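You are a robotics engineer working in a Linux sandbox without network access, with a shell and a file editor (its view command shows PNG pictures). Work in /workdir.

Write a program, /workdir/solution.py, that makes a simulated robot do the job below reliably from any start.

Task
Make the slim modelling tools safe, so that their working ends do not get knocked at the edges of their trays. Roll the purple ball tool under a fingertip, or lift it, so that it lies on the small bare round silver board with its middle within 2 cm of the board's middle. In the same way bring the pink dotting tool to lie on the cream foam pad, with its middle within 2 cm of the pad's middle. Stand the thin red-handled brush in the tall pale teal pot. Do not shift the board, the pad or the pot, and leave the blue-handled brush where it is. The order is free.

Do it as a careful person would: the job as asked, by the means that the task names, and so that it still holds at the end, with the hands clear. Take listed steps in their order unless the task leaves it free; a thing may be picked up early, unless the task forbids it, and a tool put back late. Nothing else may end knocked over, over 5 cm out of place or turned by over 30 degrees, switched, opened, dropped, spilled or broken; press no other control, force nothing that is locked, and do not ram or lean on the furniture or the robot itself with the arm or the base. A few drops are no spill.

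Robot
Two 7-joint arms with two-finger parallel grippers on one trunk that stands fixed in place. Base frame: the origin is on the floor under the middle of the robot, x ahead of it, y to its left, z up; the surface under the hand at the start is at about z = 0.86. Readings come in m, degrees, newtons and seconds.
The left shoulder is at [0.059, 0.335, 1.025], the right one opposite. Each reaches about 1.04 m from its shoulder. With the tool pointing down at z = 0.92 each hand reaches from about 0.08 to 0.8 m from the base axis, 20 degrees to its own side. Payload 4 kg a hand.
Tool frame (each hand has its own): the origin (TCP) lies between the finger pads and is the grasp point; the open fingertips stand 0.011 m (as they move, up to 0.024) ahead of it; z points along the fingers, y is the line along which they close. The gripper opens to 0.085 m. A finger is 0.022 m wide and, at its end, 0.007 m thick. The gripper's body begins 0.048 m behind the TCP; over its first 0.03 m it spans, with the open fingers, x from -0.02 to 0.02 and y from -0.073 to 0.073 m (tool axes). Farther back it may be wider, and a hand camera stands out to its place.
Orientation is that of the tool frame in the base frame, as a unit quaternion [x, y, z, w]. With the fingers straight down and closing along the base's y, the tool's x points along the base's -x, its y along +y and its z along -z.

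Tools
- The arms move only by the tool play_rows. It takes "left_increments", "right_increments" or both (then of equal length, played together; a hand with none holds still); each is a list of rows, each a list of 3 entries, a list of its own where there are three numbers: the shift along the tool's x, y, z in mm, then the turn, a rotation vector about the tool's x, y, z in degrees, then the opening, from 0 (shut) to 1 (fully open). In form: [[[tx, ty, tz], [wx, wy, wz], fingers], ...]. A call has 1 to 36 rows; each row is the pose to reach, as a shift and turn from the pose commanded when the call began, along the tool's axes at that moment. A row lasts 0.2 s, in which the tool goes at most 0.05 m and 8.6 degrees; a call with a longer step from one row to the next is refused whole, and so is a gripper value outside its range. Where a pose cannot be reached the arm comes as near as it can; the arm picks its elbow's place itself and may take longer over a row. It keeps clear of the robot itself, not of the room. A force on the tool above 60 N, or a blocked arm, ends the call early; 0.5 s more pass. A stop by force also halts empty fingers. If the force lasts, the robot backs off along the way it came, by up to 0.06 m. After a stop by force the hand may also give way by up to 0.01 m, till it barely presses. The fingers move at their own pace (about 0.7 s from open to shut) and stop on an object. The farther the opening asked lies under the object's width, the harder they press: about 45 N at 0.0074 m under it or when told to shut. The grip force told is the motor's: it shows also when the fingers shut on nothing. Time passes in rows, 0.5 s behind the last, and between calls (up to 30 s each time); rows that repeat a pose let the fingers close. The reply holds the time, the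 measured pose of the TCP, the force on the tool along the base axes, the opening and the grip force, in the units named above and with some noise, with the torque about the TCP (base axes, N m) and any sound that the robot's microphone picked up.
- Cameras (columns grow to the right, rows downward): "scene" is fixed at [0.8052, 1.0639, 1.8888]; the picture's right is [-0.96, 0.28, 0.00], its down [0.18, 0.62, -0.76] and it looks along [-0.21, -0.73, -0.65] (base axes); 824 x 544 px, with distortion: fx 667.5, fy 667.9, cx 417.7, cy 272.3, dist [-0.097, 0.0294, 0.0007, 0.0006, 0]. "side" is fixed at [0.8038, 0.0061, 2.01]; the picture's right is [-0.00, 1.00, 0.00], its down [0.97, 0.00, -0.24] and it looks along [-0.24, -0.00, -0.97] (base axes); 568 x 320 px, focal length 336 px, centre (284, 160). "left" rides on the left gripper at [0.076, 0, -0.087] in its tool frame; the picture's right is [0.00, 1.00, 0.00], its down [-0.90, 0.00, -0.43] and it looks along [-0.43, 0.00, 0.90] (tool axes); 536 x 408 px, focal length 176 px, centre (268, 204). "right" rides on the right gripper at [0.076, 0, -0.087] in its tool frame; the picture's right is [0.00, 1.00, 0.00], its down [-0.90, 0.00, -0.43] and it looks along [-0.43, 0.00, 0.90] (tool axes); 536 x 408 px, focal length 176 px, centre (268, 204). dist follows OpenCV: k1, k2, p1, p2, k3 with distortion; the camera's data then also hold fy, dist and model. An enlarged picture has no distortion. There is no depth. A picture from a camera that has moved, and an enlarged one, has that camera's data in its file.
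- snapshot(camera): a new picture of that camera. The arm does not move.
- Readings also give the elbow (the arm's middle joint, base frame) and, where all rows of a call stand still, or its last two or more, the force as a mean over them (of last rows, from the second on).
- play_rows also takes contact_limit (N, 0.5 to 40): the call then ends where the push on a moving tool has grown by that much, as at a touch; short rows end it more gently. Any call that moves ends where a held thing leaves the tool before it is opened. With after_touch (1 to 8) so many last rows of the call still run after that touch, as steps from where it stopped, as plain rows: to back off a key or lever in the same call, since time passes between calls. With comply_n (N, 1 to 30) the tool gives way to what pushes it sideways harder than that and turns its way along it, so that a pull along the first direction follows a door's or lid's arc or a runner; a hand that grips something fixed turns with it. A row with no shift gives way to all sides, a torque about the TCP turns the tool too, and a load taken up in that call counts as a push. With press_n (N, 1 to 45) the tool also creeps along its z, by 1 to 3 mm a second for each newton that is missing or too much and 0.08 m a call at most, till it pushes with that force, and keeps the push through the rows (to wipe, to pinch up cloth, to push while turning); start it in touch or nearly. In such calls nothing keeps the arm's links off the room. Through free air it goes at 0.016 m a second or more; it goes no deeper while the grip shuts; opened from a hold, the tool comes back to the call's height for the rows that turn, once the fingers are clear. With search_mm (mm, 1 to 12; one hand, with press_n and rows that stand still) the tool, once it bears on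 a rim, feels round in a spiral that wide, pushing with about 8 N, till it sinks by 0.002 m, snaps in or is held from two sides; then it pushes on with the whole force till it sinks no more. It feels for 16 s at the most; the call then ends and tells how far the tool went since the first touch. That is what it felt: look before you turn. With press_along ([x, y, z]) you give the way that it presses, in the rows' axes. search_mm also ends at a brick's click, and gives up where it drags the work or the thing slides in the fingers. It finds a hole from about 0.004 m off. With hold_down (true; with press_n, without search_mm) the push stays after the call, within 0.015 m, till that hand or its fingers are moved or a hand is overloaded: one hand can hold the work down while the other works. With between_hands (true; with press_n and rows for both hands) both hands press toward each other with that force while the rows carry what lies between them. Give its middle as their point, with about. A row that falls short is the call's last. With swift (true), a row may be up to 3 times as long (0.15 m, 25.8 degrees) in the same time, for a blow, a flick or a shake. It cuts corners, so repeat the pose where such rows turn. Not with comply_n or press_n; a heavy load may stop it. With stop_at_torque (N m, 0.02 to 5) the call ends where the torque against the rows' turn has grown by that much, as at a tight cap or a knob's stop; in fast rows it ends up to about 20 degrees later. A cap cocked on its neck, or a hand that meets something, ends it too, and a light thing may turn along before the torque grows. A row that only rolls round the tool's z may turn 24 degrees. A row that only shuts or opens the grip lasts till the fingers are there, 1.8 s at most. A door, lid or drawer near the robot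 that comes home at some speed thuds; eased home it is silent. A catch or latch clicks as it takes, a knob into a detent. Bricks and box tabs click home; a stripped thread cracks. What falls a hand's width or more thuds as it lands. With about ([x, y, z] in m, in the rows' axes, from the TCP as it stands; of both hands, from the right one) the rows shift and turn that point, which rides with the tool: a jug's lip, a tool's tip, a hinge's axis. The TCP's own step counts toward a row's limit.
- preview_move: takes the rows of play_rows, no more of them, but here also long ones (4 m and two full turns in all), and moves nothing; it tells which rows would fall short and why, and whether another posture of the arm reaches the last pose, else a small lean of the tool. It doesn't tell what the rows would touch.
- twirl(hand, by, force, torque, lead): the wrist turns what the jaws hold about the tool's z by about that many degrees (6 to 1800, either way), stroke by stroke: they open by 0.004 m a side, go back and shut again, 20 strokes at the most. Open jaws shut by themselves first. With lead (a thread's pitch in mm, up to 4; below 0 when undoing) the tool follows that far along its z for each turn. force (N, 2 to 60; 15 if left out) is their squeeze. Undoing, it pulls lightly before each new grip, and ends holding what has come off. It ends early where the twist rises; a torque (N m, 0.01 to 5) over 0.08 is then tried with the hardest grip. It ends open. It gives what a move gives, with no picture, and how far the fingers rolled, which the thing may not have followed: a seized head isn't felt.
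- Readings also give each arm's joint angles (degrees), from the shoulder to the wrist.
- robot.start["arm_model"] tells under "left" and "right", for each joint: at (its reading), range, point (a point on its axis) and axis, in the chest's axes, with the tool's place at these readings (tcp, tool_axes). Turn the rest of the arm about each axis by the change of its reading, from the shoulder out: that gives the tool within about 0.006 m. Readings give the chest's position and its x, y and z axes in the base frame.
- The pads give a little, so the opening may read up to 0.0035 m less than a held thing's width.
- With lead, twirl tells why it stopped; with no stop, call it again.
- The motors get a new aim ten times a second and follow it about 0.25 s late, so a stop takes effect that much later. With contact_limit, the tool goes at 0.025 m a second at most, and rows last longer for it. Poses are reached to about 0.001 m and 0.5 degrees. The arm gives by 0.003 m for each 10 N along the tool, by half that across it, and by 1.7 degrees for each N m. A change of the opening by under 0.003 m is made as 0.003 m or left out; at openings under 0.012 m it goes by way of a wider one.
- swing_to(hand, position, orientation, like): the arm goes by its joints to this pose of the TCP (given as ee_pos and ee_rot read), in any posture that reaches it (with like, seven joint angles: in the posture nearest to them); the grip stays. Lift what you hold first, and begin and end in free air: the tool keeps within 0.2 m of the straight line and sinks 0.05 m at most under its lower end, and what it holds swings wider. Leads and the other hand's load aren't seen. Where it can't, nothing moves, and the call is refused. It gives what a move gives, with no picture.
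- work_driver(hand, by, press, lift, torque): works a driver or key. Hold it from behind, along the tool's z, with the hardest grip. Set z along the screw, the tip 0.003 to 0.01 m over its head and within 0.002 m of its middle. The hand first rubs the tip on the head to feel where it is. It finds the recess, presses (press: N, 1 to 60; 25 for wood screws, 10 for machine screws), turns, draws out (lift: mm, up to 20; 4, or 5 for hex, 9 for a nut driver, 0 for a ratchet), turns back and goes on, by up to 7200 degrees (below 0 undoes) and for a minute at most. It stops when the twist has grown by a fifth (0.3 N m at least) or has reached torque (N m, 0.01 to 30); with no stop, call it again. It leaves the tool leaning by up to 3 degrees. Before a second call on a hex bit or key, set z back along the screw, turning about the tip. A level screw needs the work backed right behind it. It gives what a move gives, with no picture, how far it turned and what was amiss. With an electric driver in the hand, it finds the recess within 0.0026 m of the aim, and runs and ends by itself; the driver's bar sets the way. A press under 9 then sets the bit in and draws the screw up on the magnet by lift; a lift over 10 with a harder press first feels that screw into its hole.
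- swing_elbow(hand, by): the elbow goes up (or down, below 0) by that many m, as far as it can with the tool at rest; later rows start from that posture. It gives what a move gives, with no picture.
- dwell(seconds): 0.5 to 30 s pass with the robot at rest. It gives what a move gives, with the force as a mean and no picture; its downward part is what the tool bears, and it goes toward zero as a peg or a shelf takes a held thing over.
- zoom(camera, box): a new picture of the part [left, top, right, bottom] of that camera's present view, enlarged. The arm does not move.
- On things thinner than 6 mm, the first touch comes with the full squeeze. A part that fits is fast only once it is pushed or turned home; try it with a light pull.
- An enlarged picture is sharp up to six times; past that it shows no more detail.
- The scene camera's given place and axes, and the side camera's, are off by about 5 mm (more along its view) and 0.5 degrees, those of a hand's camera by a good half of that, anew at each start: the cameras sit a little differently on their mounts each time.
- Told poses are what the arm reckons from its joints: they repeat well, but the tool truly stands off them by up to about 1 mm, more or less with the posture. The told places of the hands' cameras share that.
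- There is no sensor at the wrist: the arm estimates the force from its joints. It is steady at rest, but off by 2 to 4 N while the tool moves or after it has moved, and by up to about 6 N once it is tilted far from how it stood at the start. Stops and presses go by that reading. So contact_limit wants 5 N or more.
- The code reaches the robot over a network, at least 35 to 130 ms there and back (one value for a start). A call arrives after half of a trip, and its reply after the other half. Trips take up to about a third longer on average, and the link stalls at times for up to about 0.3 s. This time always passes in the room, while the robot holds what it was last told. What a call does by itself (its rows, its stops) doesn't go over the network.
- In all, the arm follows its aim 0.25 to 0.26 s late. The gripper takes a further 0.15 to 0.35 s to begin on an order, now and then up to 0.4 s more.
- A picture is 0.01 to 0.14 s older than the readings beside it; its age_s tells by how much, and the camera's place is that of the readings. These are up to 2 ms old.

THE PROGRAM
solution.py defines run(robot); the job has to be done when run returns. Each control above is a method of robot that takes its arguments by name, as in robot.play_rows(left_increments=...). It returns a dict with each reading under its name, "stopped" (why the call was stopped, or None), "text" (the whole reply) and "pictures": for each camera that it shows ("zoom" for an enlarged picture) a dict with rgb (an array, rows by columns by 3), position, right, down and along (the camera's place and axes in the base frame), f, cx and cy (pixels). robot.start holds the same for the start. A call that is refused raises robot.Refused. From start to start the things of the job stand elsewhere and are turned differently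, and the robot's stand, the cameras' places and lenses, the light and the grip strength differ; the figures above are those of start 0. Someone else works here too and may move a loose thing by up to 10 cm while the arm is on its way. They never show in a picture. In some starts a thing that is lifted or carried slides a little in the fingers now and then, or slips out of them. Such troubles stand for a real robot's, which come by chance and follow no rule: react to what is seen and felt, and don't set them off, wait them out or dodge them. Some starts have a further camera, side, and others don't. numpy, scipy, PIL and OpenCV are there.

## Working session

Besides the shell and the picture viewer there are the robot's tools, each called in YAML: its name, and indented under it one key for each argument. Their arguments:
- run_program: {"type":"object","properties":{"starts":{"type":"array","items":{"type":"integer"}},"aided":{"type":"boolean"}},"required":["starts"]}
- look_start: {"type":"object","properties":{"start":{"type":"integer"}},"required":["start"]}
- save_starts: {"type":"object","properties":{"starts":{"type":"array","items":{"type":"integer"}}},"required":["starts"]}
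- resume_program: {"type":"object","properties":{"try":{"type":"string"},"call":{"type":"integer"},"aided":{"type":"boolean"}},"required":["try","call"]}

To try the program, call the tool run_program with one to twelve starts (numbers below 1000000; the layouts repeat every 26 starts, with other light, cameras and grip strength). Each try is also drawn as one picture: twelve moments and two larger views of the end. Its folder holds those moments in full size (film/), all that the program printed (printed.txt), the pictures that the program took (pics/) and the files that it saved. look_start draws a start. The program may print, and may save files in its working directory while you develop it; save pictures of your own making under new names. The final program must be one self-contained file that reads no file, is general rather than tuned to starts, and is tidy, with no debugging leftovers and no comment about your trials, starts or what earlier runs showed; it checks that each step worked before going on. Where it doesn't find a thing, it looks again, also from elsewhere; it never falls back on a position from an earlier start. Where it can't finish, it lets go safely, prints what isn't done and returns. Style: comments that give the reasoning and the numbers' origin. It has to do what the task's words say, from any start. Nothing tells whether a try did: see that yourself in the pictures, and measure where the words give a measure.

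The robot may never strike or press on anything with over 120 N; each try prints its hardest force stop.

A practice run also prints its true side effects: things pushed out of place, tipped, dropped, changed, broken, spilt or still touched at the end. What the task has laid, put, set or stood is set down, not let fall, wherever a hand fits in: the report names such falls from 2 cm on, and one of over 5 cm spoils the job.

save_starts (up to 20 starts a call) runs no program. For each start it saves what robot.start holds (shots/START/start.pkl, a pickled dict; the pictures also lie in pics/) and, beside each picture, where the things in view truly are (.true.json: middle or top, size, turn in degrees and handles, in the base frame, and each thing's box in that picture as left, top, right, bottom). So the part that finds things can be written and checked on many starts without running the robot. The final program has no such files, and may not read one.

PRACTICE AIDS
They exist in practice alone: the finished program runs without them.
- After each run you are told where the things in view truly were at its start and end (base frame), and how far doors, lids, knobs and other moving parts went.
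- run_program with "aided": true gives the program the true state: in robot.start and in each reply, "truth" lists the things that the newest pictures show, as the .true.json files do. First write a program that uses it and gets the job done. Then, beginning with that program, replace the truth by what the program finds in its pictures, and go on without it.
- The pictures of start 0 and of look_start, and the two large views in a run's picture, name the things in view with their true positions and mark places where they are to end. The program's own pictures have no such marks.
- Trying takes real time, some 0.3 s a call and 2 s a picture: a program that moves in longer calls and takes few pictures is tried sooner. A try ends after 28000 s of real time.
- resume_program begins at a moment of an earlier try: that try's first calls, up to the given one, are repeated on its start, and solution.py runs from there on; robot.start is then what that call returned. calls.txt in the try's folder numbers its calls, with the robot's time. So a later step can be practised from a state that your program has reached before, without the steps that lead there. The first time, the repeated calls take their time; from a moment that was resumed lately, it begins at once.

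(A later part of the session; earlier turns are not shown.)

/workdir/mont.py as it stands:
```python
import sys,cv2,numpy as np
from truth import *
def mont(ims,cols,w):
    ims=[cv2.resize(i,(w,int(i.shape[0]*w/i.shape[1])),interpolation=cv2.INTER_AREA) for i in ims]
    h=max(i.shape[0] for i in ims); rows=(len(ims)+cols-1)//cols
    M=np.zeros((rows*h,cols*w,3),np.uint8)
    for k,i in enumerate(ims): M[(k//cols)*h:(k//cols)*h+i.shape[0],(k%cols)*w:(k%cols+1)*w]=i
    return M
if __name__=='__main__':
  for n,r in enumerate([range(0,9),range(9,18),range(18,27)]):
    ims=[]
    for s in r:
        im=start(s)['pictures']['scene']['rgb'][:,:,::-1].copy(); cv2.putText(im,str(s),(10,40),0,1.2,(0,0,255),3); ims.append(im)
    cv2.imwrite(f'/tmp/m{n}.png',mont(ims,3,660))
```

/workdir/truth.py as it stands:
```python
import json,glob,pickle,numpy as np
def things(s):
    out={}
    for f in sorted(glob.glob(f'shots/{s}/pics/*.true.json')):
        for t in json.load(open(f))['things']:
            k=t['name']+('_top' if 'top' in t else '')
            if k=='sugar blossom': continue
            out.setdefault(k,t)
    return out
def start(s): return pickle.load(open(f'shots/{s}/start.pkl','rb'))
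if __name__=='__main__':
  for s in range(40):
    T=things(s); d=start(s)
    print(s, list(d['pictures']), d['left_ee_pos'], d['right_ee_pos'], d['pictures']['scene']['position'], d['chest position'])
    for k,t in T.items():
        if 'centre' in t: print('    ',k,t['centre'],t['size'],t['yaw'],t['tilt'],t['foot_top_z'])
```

View /tmp/s0.png

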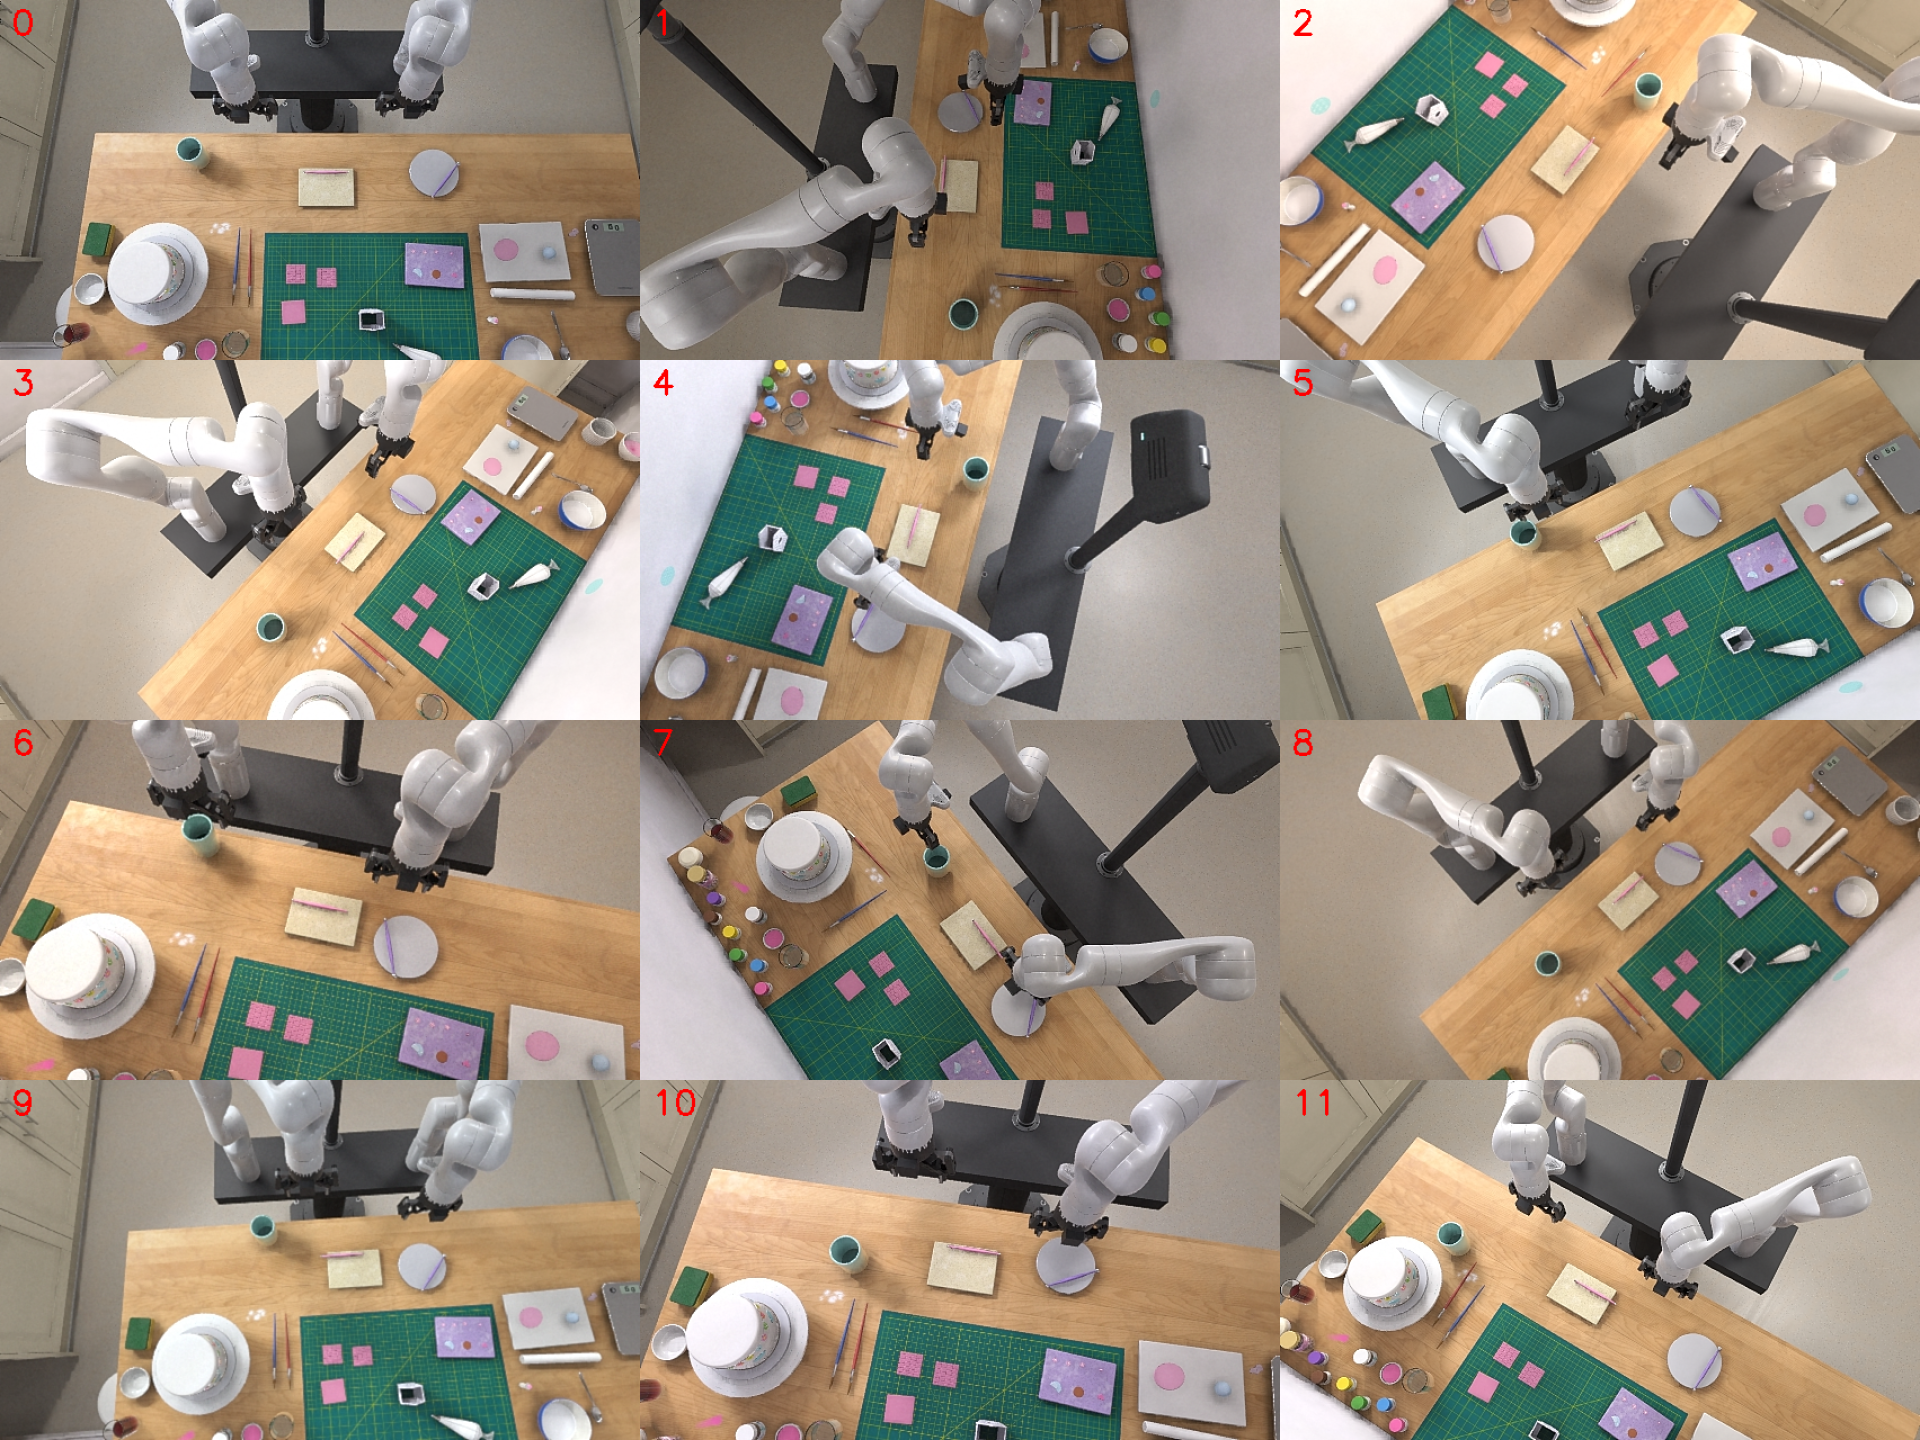

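View /tmp/s1.png

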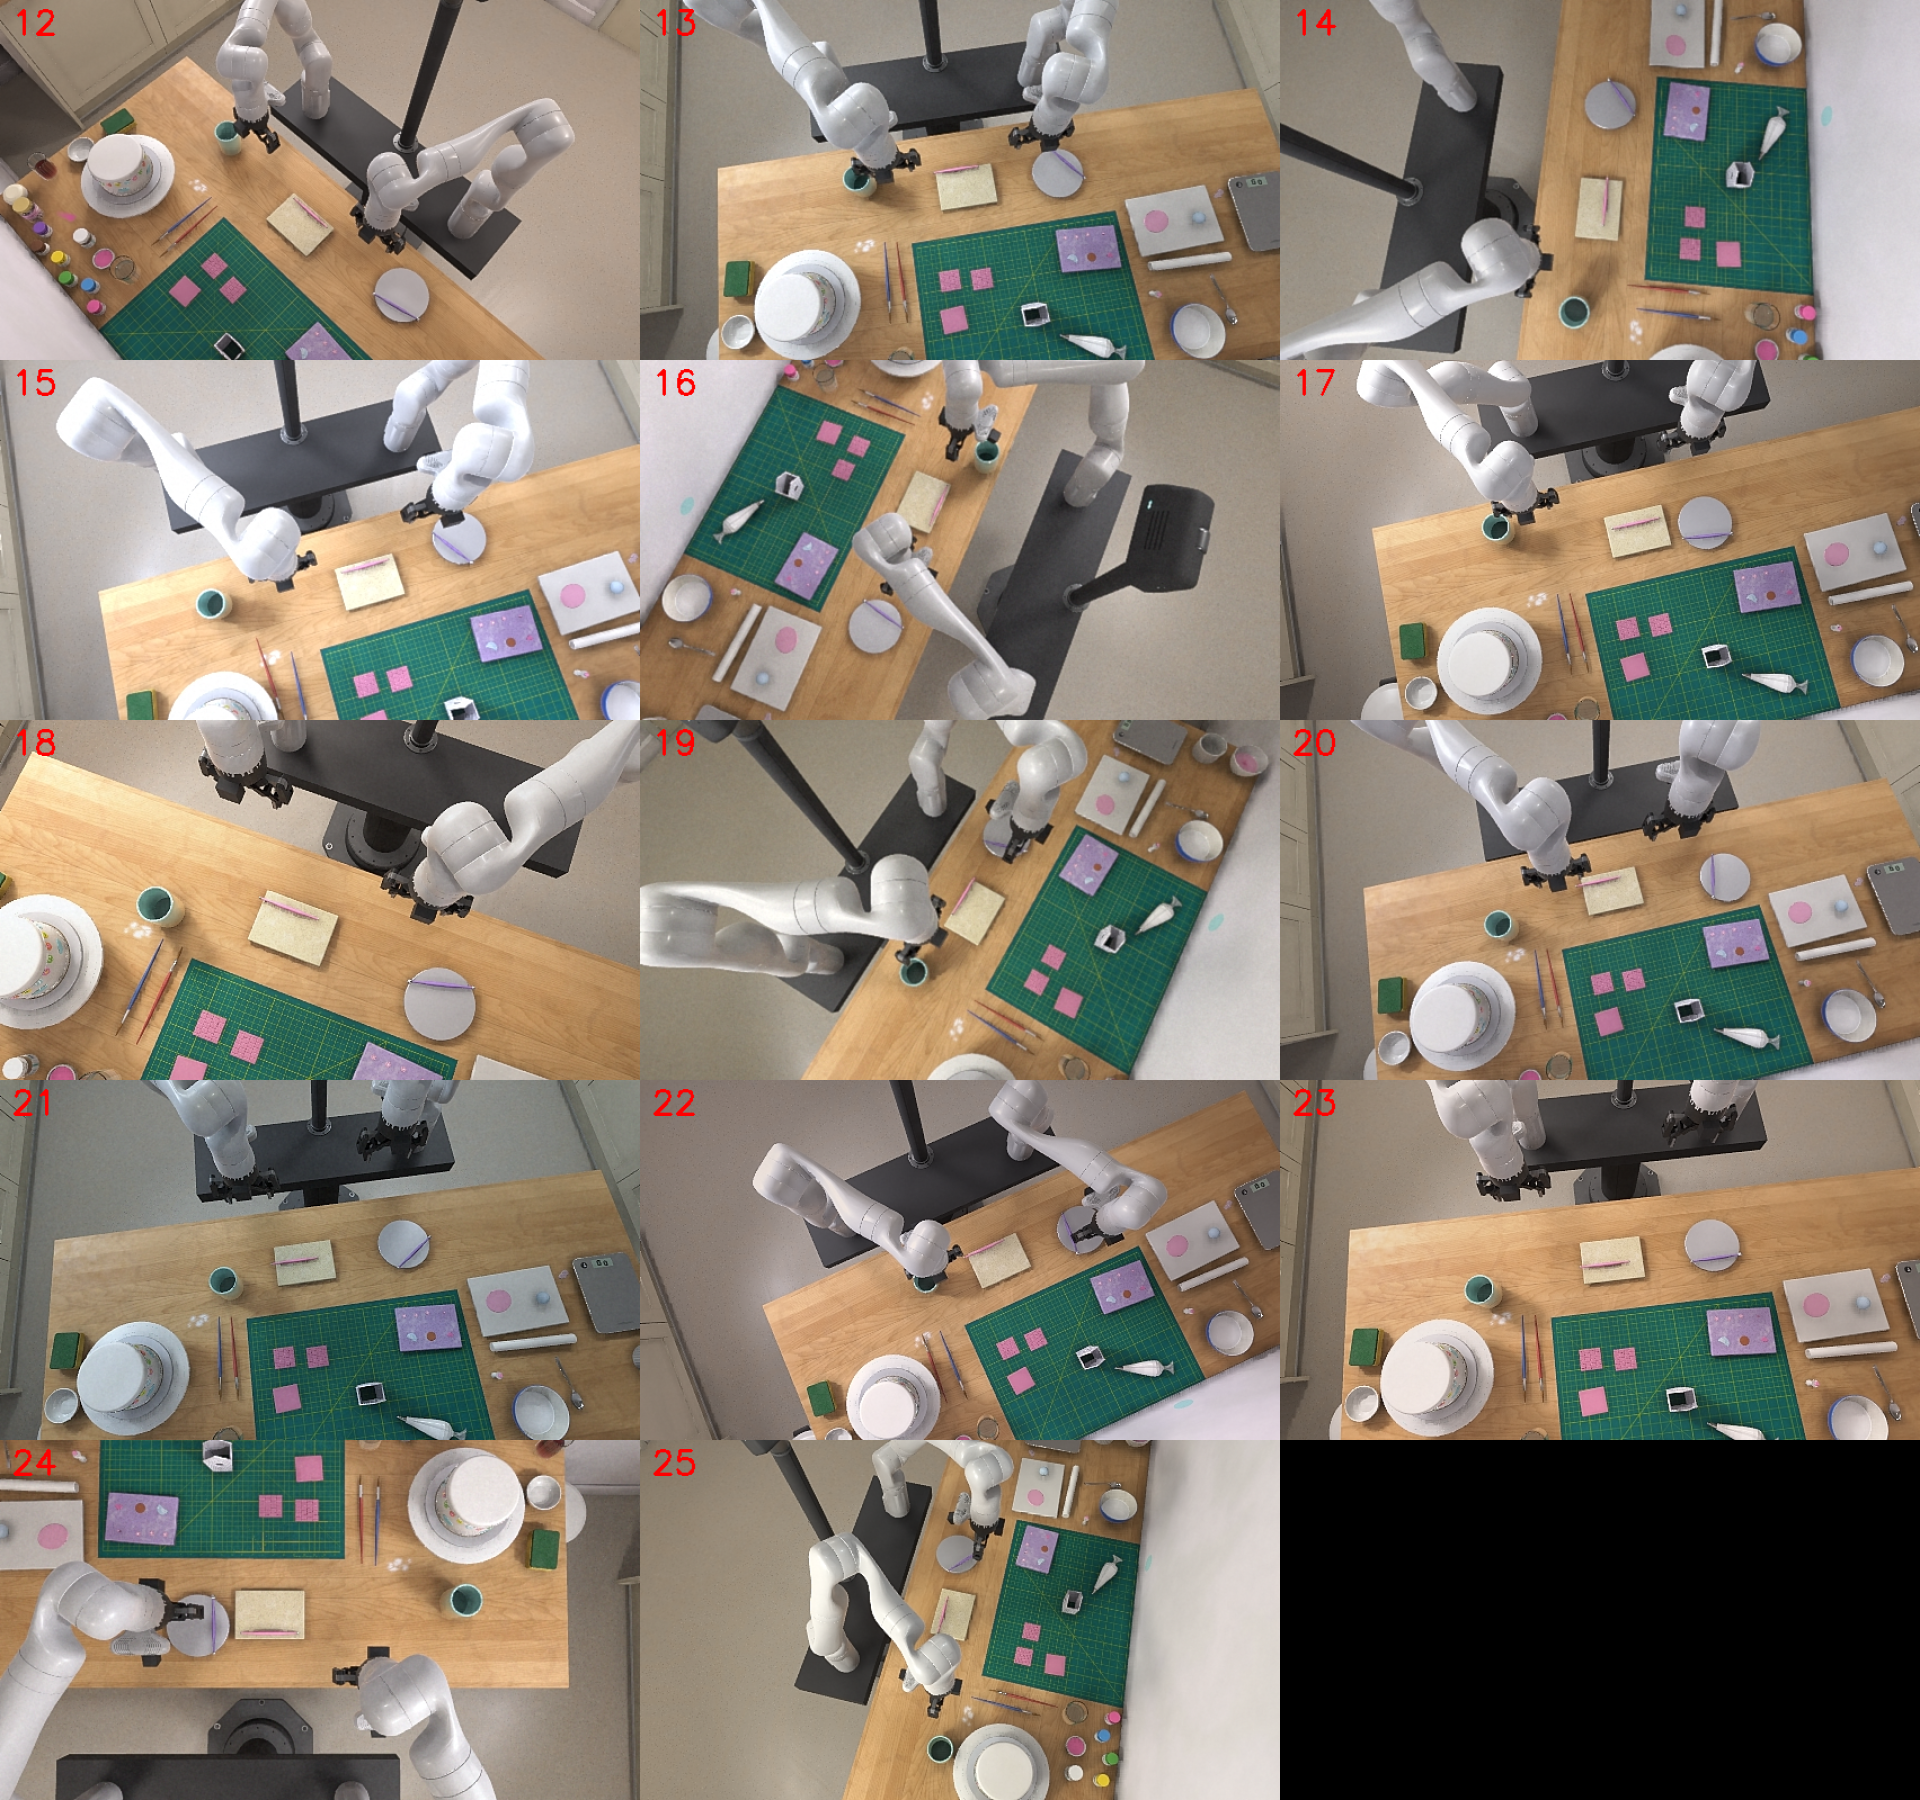

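```bash
cd /workdir; cat > solution.py <<'E'
import numpy as np, time, pickle, cv2
from scipy.spatial.transform import Rotation as Rot
def project(pic,P):
    d=np.asarray(P,float)-pic['position']; z=d@pic['along']
    x,y=d@pic['right']/z,d@pic['down']/z
    if 'dist' in pic:
        k1,k2,p1,p2,k3=pic['dist']; r=x*x+y*y; k=1+k1*r+k2*r*r
        x,y=x*k,y*k
    return pic['f']*x+pic['cx'],pic.get('fy',pic['f'])*y+pic['cy']
def run(robot):
    st={'r':robot.start}
    T={t['name']:t for t in robot.start['truth'] if 'centre' in t}
    print(robot.start['truth'])
    print([a for a in dir(robot) if not a.startswith('_')])
    def rows(hand,p,R,g):
        r=st['r']; p0=np.array(r[hand+'_ee_pos']); R0=Rot.from_quat(r[hand+'_ee_rot'])
        d=R0.inv().apply(np.array(p)-p0)*1000; w=(R0.inv()*R).as_rotvec(degrees=True)
        n=int(max(np.linalg.norm(d)/35,np.linalg.norm(w)/7))+1
        return [[list(d*k/n),list(w*k/n),g] for k in list(range(1,n+1))+[n]]
    def go(hand,p,R,g,**kw):
        t=time.time()
        st['r']=robot.play_rows(**{hand+'_increments':rows(hand,p,R,g)},**kw)
        print('GO',time.time()-t,{k:v for k,v in st['r'].items() if k not in('pictures','truth','text')},list(st['r'].get('pictures',{})))
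        print(st['r']['text'])
    n=[0]
    def zoom(cam,P,half):
        pic=robot.snapshot(camera=cam)['pictures'][cam]
        u,v=project(pic,P); H,W=pic['rgb'].shape[:2]
        box=[int(max(0,u-half)),int(max(0,v-half*.75)),int(min(W,u+half)),int(min(H,v+half*.75))]
        r=robot.zoom(camera=cam,box=box); z=r['pictures']['zoom']
        print(box,r['text'],{k:(v if k!='rgb' else v.shape) for k,v in z.items()})
        pickle.dump(z,open(f'z{n[0]}.pkl','wb')); n[0]+=1
    D=Rot.from_quat([0,1,0,0])
    b=np.array(T['dusting brush']['centre'])
    r=robot.preview_move(right_increments=[[[-600,0,200],[0,0,0],1]]); print({k:v for k,v in r.items() if k!='pictures'})
    r=robot.preview_move(right_increments=[[[0,0,0],[0,0,-90],1]]); print({k:v for k,v in r.items() if k!='pictures'})
    r=robot.preview_move(right_increments=[[[0,0,0],[0,0,90],1]]); print({k:v for k,v in r.items() if k!='pictures'})
    zoom('scene',[0.705,-0.535,0.92],120)
    zoom('scene',st['r']['right_ee_pos']+np.array([0,0,0.08]),80)
    go('right',[b[0]-0.03,b[1]+0.03,1.10],D,1)
    zoom('right',b,130)
    zoom('right',T['brush pot']['centre'],70)
    go('right',[b[0]-0.03,b[1]+0.06,0.97],D,0.3)
    zoom('right',b,200)
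    zoom('scene',st['r']['right_ee_pos']+np.array([0,0,0.06]),90)
    zoom('side',st['r']['right_ee_pos']+np.array([0,0,0.06]),70)
    c=np.array(T['ball tool']['centre'])
    go('left',[c[0],c[1],1.0],D,1)
    zoom('left',c,130)
    go('left',[0.45,-0.07,1.0],D,1)
    zoom('left',[0.45,-0.07,0.87],130)
E
```

```text
(no output)
```

run_program:
  starts: [1]
  aided: true

```text
start 1: the program ran to its end; ended at 11 s after 25 calls; force stops 0; side effects: none; picture: runs/003_start1/film.png
truly, at the start (base frame, m): ball tool middle [0.476, 0.209, 0.877], turned -64.0 degrees; small cake board middle [0.44, 0.191, 0.866], turned -64.0 degrees; dotting tool middle [0.403, -0.045, 0.877], turned -90.0 degrees; cream drying pad top [0.45, -0.07, 0.872], turned -90.0 degrees; dusting brush middle [0.696, -0.365, 0.865], turned -180.0 degrees; brush pot top [0.489, -0.441, 0.868], turned -39.0 degrees; drying pad middle [0.45, -0.07, 0.866], turned -90.0 degrees; sugar bird middle [0.707, 0.193, 0.877], turned -82.0 degrees; drying pad middle [0.685, 0.245, 0.869], turned -94.0 degrees; sugar roof panel middle [0.72, -0.07, 0.865], turned -90.0 degrees; sugar disc middle [0.71, 0.247, 0.876], turned -90.0 degrees; brush pot middle [0.489, -0.441, 0.908], turned -39.0 degrees; sugar birdhouse middle [0.83, 0.05, 0.908], turned -88.0 degrees; sugar heart middle [0.712, 0.3, 0.876], turned -102.0 degrees; cutting mat middle [0.817, 0.05, 0.861], turned -90.0 degrees; sugar roof panel middle [0.71, -0.16, 0.865], turned -90.0 degrees
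truly, at the end (base frame, m): ball tool middle [0.476, 0.209, 0.877], turned -64.0 degrees; small cake board middle [0.44, 0.191, 0.866], turned -64.0 degrees; dotting tool middle [0.403, -0.045, 0.877], turned -90.0 degrees; cream drying pad top [0.45, -0.07, 0.872], turned -90.0 degrees; dusting brush middle [0.696, -0.365, 0.865], turned -180.0 degrees; brush pot top [0.489, -0.441, 0.868], turned -39.0 degrees; glue brush middle [0.685, -0.335, 0.865], turned -2.0 degrees; drying pad middle [0.45, -0.07, 0.866], turned -90.0 degrees; sugar roof panel middle [0.71, -0.16, 0.865], turned -90.0 degrees; sugar base plate middle [0.815, -0.165, 0.865], turned -86.0 degrees; display cake middle [0.705, -0.535, 0.992], turned -90.0 degrees; brush pot middle [0.489, -0.441, 0.908], turned -39.0 degrees; display board middle [0.705, -0.535, 0.937], turned -90.0 degrees; turntable plate middle [0.705, -0.535, 0.925], turned to -0.0 degrees (shut 0.0, open 360.0); tumbler middle [0.89, -0.315, 0.899], turned -90.0 degrees; cake turntable middle [0.705, -0.535, 0.888], turned -90.0 degrees
truly, parts that move: turntable plate turns from 0 (shut) to 360 (open) degrees: -0 at the start, -0 to -0 on the way, -0 at the end
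lbow: [0.386, -0.445, 1.265]
left joints allow a turn about the tool's z of: [20.0, -360.0]
chest position: [-0.0, 0.0002, 1.0247]
chest axes: [[1.0, 0.0001, 0.0], [-0.0001, 1.0, 0.0], [0.0, 0.0, 1.0]]
[137, 89, 397, 284] 2.06 times; it has an f, cx and cy of its own {'position': array([0.3995, 0.2091, 1.0868]), 'right': array([-1.5e-03,  1.0e+00,  4.0e-04]), 'down': array([0.9031, 0.0011, 0.4294]), 'along': array([ 0.4294,  0.001 , -0.9031]), 'f': 362.9, 'cx': 270.1, 'cy': 240.1, 'age_s': 0.038, 'rgb': (408, 536, 3)}
GO 2.332228899002075 {'stopped': None, 'time_s': 10.4, 'left_ee_pos': [0.4495, -0.0698, 0.9991], 'left_ee_rot': [0.0, 1.0, 0.001, 0.0], 'left_wrist_force': [0.2, 1.0, 0.3], 'left_moment': [-0.15, 0.11, -0.01], 'left_width': 0.0852, 'left_finger_force': 0.0, 'left_joint angles': [36.0, 37.9, -19.7, 63.2, 12.1, 80.8, 126.3], 'left_elbow': [0.271, 0.1841, 1.358], 'right_ee_pos': [0.6662, -0.3048, 0.9703], 'right_ee_rot': [0.001, 1.0, 0.001, -0.001], 'right_wrist_force': [-1.6, 1.0, -0.4], 'right_moment': [-0.26, -0.34, 0.02], 'right_width': 0.0255, 'right_finger_force': 0.1, 'right_joint angles': [-18.1, 55.9, -61.2, 51.9, 46.4, 91.8, 154.3], 'right_elbow': [0.386, -0.445, 1.265], "left joints allow a turn about the tool's z of": [60.0, -340.0], 'chest position': [-0.0, 0.0002, 1.0247], 'chest axes': [[1.0, -0.0001, 0.0], [0.0001, 1.0, 0.0], [0.0, 0.0, 1.0]]} []
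time_s: 10.4
left_ee_pos: [0.4495, -0.0698, 0.9991]
left_ee_rot: [0.0, 1.0, 0.001, 0.0]
left_wrist_force: [0.2, 1.0, 0.3]
left_moment: [-0.15, 0.11, -0.01]
left_width: 0.0852
left_finger_force: 0.0
left_joint angles: [36.0, 37.9, -19.7, 63.2, 12.1, 80.8, 126.3]
left_elbow: [0.271, 0.1841, 1.358]
right_ee_pos: [0.6662, -0.3048, 0.9703]
right_ee_rot: [0.001, 1.0, 0.001, -0.001]
right_wrist_force: [-1.6, 1.0, -0.4]
right_moment: [-0.26, -0.34, 0.02]
right_width: 0.0255
right_finger_force: 0.1
right_joint angles: [-18.1, 55.9, -61.2, 51.9, 46.4, 91.8, 154.3]
right_elbow: [0.386, -0.445, 1.265]
left joints allow a turn about the tool's z of: [60.0, -340.0]
chest position: [-0.0, 0.0002, 1.0247]
chest axes: [[1.0, -0.0001, 0.0], [0.0001, 1.0, 0.0], [0.0, 0.0, 1.0]]
[137, 88, 397, 283] 2.06 times; it has an f, cx and cy of its own {'position': array([ 0.3731, -0.0697,  1.0857]), 'right': array([-0.001 ,  1.    ,  0.0023]), 'down': array([ 9.032e-01, -1.000e-04,  4.294e-01]), 'along': array([ 0.4294,  0.0025, -0.9032]), 'f': 362.9, 'cx': 270.1, 'cy': 242.1, 'age_s': 0.041, 'rgb': (408, 536, 3)}
```

```bash
cd /workdir; ls -R runs/003_start1 | head -60; cut -c1-900 runs/003_start1/printed.txt | head -40; cat runs/003_start1/calls.txt | cut -c1-200; grep -o '{.name.: .turntable plate[^}]*}' -r runs/003_start1 | head -2; python3 - <<'E'
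import json,glob
seen=set()
for f in glob.glob('shots/*/pics/*.true.json'):
    for t in json.load(open(f))['things']:
        if t['name'] in('turntable plate','cake turntable','tumbler','display cake') and t['name'] not in seen:
            seen.add(t['name']); print(f,t)
E
```

```text
runs/003_start1:
calls.txt
film
film.png
pics
printed.txt
solution.py
z0.pkl
z1.pkl
z2.pkl
z3.pkl
z4.pkl
z5.pkl
z6.pkl
z7.pkl
z8.pkl

runs/003_start1/film:
00_0s.png
01_0s.png
02_0s.png
03_0s.png
04_1s.png
05_1s.png
06_6s.png
07_6s.png
08_11s.png
09_11s.png
10_11s.png
11_11s.png

runs/003_start1/pics:
000_left.json
000_left.png
000_right.json
000_right.png
000_scene.json
000_scene.png
000_side.json
000_side.png
004_scene.json
004_scene.png
005_zoom.json
005_zoom.png
006_scene.json
006_scene.png
007_zoom.json
007_zoom.png
009_right.json
009_right.png
010_zoom.json
010_zoom.png
011_right.json
011_right.png
012_zoom.json
012_zoom.png
014_right.json
014_right.png
015_zoom.json
015_zoom.png
[{'name': 'ball tool', 'centre': [0.476, 0.209, 0.877], 'size': [0.146, 0.012, 0.012], 'yaw': -64.0, 'tilt': 0, 'foot_top_z': [0.871, 0.883]}, {'name': 'small cake board', 'centre': [0.44, 0.191, 0.866], 'size': [0.152, 0.152, 0.012], 'yaw': -64.0, 'tilt': 0, 'foot_top_z': [0.86, 0.872]}, {'name': 'dotting tool', 'centre': [0.403, -0.045, 0.877], 'size': [0.142, 0.01, 0.01], 'yaw': -90.0, 'tilt': 0, 'foot_top_z': [0.872, 0.882]}, {'name': 'cream drying pad', 'top': [0.45, -0.07, 0.872], 'size': [0.156, 0.108], 'yaw': -90.0}, {'name': 'dusting brush', 'centre': [0.696, -0.365, 0.865], 'size': [0.225, 0.009, 0.01], 'yaw': -180.0, 'tilt': 0, 'foot_top_z': [0.86, 0.87]}, {'name': 'brush pot', 'top': [0.489, -0.441, 0.868], 'size': [0.044, 0.044], 'yaw': -39.0}, {'name': 'drying pad', 'centre': [0.45, -0.07, 0.866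], 'size': [0.17, 0.12, 0.012], 'yaw': -90.0, 'tilt': 0, 'foot_top_z': [0.86, 0.
['Refused', 'start']
{'stopped': None, 'text': 'right hand would fall short: row 1 (row 1: joint 4, 6 at its end (1 is at the shoulder); short by 0.307 m and 0.0 degrees; no clear posture reaches the last pose from here)', 'right hand would fall short': 'row 1 (row 1: joint 4, 6 at its end (1 is at the shoulder); short by 0.307 m and 0.0 degrees; no clear posture reaches the last pose from here)', 'truth': [{'name': 'ball tool', 'centre': [0.476, 0.209, 0.877], 'size': [0.146, 0.012, 0.012], 'yaw': -64.0, 'tilt': 0, 'foot_top_z': [0.871, 0.883]}, {'name': 'small cake board', 'centre': [0.44, 0.191, 0.866], 'size': [0.152, 0.152, 0.012], 'yaw': -64.0, 'tilt': 0, 'foot_top_z': [0.86, 0.872]}, {'name': 'dotting tool', 'centre': [0.403, -0.045, 0.877], 'size': [0.142, 0.01, 0.01], 'yaw': -90.0, 'tilt': 0, 'foot_top_z': [0.872, 0.882]}, {'name': 'cream drying pad', 'top': [0.45, -0.07, 0.872], 'size': [0.156, 0.1
{'stopped': None, 'text': 'right hand would fall short: row 1 (row 1: joint 6, 7 at its end (1 is at the shoulder); short by 0.003 m and 25.0 degrees; another posture of the arm reaches the last pose)', 'right hand would fall short': 'row 1 (row 1: joint 6, 7 at its end (1 is at the shoulder); short by 0.003 m and 25.0 degrees; another posture of the arm reaches the last pose)', 'truth': [{'name': 'ball tool', 'centre': [0.476, 0.209, 0.877], 'size': [0.146, 0.012, 0.012], 'yaw': -64.0, 'tilt': 0, 'foot_top_z': [0.871, 0.883]}, {'name': 'small cake board', 'centre': [0.44, 0.191, 0.866], 'size': [0.152, 0.152, 0.012], 'yaw': -64.0, 'tilt': 0, 'foot_top_z': [0.86, 0.872]}, {'name': 'dotting tool', 'centre': [0.403, -0.045, 0.877], 'size': [0.142, 0.01, 0.01], 'yaw': -90.0, 'tilt': 0, 'foot_top_z':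 [0.872, 0.882]}, {'name': 'cream drying pad', 'top': [0.45, -0.07, 0.872], 'size': [0.156, 0
{'stopped': None, 'text': 'every row is in reach', 'every row is in reach': '', 'truth': [{'name': 'ball tool', 'centre': [0.476, 0.209, 0.877], 'size': [0.146, 0.012, 0.012], 'yaw': -64.0, 'tilt': 0, 'foot_top_z': [0.871, 0.883]}, {'name': 'small cake board', 'centre': [0.44, 0.191, 0.866], 'size': [0.152, 0.152, 0.012], 'yaw': -64.0, 'tilt': 0, 'foot_top_z': [0.86, 0.872]}, {'name': 'dotting tool', 'centre': [0.403, -0.045, 0.877], 'size': [0.142, 0.01, 0.01], 'yaw': -90.0, 'tilt': 0, 'foot_top_z': [0.872, 0.882]}, {'name': 'cream drying pad', 'top': [0.45, -0.07, 0.872], 'size': [0.156, 0.108], 'yaw': -90.0}, {'name': 'dusting brush', 'centre': [0.696, -0.365, 0.865], 'size': [0.225, 0.009, 0.01], 'yaw': -180.0, 'tilt': 0, 'foot_top_z': [0.86, 0.87]}, {'name': 'brush pot', 'top': [0.489, -0.441, 0.868], 'size': [0.044, 0.044], 'yaw': -39.0}, {'name': 'drying pad', 'centre': [0.45, -0.
[339, 406, 579, 544] 3.36 times; it has an f, cx and cy of its own {'position': array([ 0.9035, -0.9514,  1.8431]), 'right': array([0.8336, 0.5523, 0.    ]), 'down': array([ 0.385 , -0.581 , -0.7171]), 'along': array([-0.3961,  0.5978, -0.697 ]), 'f': 2153.8, 'cx': 269.8, 'cy': -420.7, 'age_s': 0.094, 'rgb': (543, 824, 3)}
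[314, 99, 474, 219] 4.46 times; it has an f, cx and cy of its own {'position': array([ 0.9035, -0.9514,  1.8431]), 'right': array([0.8336, 0.5523, 0.    ]), 'down': array([ 0.385 , -0.581 , -0.7171]), 'along': array([-0.3961,  0.5978, -0.697 ]), 'f': 2858.4, 'cx': 519.1, 'cy': 780.9, 'age_s': 0.047, 'rgb': (543, 824, 3)}
GO 2.1459403038024902 {'stopped': None, 'time_s': 3.5, 'left_ee_pos': [0.5389, 0.072, 1.1057], 'left_ee_rot': [0.0, 1.0, 0.0, -0.001], 'left_wrist_force': [0.2, -0.2, 0.5], 'left_moment': [0.01, 0.02, -0.04], 'left_width': 0.0852, 'left_finger_force': 0.0, 'left_joint angles': [20.8, 34.7, -17.4, 48.7, 9.9, 97.8, 146.1], 'left_elbow': [0.2851, 0.2509, 1.3721], 'right_ee_pos': [0.6655, -0.3352, 1.0995], 'right_ee_rot': [0.0, 1.0, 0.0, 0.0], 'right_wrist_force': [0.6, 0.9, -0.4], 'right_moment': [-0.15, 0.18, -0.06], 'right_width': 0.0852, 'right_finger_force': 0.0, 'right_joint angles': [-10.5, 52.7, -58.5, 24.2, 47.2, 112.6, 168.3], 'right_elbow': [0.384, -0.398, 1.284], "right joints allow a turn about the tool's z of": [350.0, -10.0], 'chest position': [-0.0, 0.0002, 1.0247], 'chest axes': [[1.0, 0.0, 0.0], [0.0, 1.0, 0.0], [0.0, 0.0, 1.0]]} []
time_s: 3.5
left_ee_pos: [0.5389, 0.072, 1.1057]
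left_ee_rot: [0.0, 1.0, 0.0, -0.001]
left_wrist_force: [0.2, -0.2, 0.5]
left_moment: [0.01, 0.02, -0.04]
left_width: 0.0852
left_finger_force: 0.0
left_joint angles: [20.8, 34.7, -17.4, 48.7, 9.9, 97.8, 146.1]
left_elbow: [0.2851, 0.2509, 1.3721]
right_ee_pos: [0.6655, -0.3352, 1.0995]
right_ee_rot: [0.0, 1.0, 0.0, 0.0]
right_wrist_force: [0.6, 0.9, -0.4]
right_moment: [-0.15, 0.18, -0.06]
right_width: 0.0852
right_finger_force: 0.0
right_joint angles: [-10.5, 52.7, -58.5, 24.2, 47.2, 112.6, 168.3]
right_elbow: [0.384, -0.398, 1.284]
right joints allow a turn about the tool's z of: [350.0, -10.0]
chest position: [-0.0, 0.0002, 1.0247]
chest axes: [[1.0, 0.0, 0.0], [0.0, 1.0, 0.0], [0.0, 0.0, 1.0]]
[122, 84, 382, 279] 2.06 times; it has an f, cx and cy of its own {'position': array([ 0.5891, -0.3356,  1.1862]), 'right': array([-7.e-04,  1.e+00,  7.e-04]), 'down': array([9.024e-01, 3.000e-04, 4.310e-01]), 'along': array([ 4.310e-01,  9.000e-04, -9.024e-01]), 'f': 362.9, 'cx': 301.0, 'cy': 250.4, 'age_s': 0.025, 'rgb': (408, 536, 3)}
[108, 0, 248, 78] 3.83 times; it has an f, cx and cy of its own {'position': array([ 0.5897, -0.3355,  1.1862]), 'right': array([1.e-04, 1.e+00, 8.e-04]), 'down': array([ 9.017e-01, -5.000e-04,  4.323e-01]), 'along': array([ 4.323e-01,  7.000e-04, -9.017e-01]), 'f': 674.0, 'cx': 612.6, 'cy': 781.0, 'age_s': 0.042, 'rgb': (408, 536, 3)}
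GO 1.276374101638794 {'stopped': None, 'time_s': 5.3, 'left_ee_pos': [0.5389, 0.072, 1.1057], 'left_ee_rot': [0.0, 1.0, 0.0, -0.001], 'left_wrist_force': [0.5, -0.4, 0.3], 'left_moment': [0.02, 0.05, -0.03], 'left_width': 0.0852, 'left_finger_force': 0.2, 'left_joint angles': [20.8, 34.7, -17.4, 48.7, 9.9, 97.8, 146.1], 'left_elbow': [0.2851, 0.2509, 1.3721], 'right_ee_pos': [0.6663, -0.3052, 0.9701], 'right_ee_rot': [0.001, 1.0, 0.001, -0.001], 'right_wrist_force': [-1.5, 0.6, -0.2], 'right_moment': [-0.04, -0.19, -0.14], 'right_width': 0.0255, 'right_finger_force': 0.1, 'right_joint angles': [-18.1, 55.9, -61.2, 51.9, 46.4, 91.8, 154.4], 'right_elbow': [0.386, -0.445, 1.265], "right joints allow a turn about the tool's z of": [360.0, -20.0], 'chest position': [-0.0, 0.0002, 1.0247], 'chest axes': [[1.0, 0.0, 0.0], [0.0, 1.0, 0.0], [0.0, 0.0, 1.0]]} []
time_s: 5.3
left_ee_pos: [0.5389, 0.072, 1.1057]
left_ee_rot: [0.0, 1.0, 0.0, -0.001]
left_wrist_force: [0.5, -0.4, 0.3]
left_moment: [0.02, 0.05, -0.03]
left_width: 0.0852
left_finger_force: 0.2
left_joint angles: [20.8, 34.7, -17.4, 48.7, 9.9, 97.8, 146.1]
left_elbow: [0.2851, 0.2509, 1.3721]
1 0.2 s preview_move
2 0.2 s preview_move
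3 0.3 s preview_move
4 0.3 s snapshot
5 0.4 s zoom
6 0.5 s snapshot
7 0.7 s zoom
8 3.5 s play_rows
9 3.5 s snapshot
10 3.6 s zoom
11 3.6 s snapshot
12 3.7 s zoom
13 5.3 s play_rows
14 5.4 s snapshot
15 5.4 s zoom
16 5.5 s snapshot
17 5.6 s zoom
18 5.7 s snapshot
19 5.7 s zoom
20 7.7 s play_rows
21 7.8 s snapshot
22 7.8 s zoom
23 10.4 s play_rows
24 10.5 s snapshot
25 10.5 s zoom
shots/33/pics/000_side.true.json {'name': 'display cake', 'centre': [0.705, -0.535, 0.992], 'size': [0.152, 0.152, 0.1], 'yaw': -90.0, 'tilt': 0, 'foot_top_z': [0.942, 1.042], 'box': [432, 0, 508, 70]}
shots/33/pics/000_side.true.json {'name': 'turntable plate', 'centre': [0.705, -0.535, 0.925], 'handles': [[0.57, -0.535, 0.926]], 'moves': 'turns', 'axis': [0.0, 0.0, 1.0], 'pivot': [0.705, -0.535, 0.92], 'now': -0.0, 'shut_open': [0.0, 360.0], 'box': [408, 12, 513, 98]}
shots/33/pics/000_side.true.json {'name': 'cake turntable', 'centre': [0.705, -0.535, 0.888], 'size': [0.2, 0.2, 0.056], 'yaw': -90.0, 'tilt': 0, 'foot_top_z': [0.86, 0.916]}
```

```bash
cd /workdir; python3 - <<'E'
import pickle,cv2
from mont import mont
ims=[pickle.load(open(f'runs/003_start1/z{i}.pkl','rb'))['rgb'][:,:,::-1] for i in range(9)]
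cv2.imwrite('/tmp/a.png',mont(ims,3,660))
E
```

```text
(no output)
```

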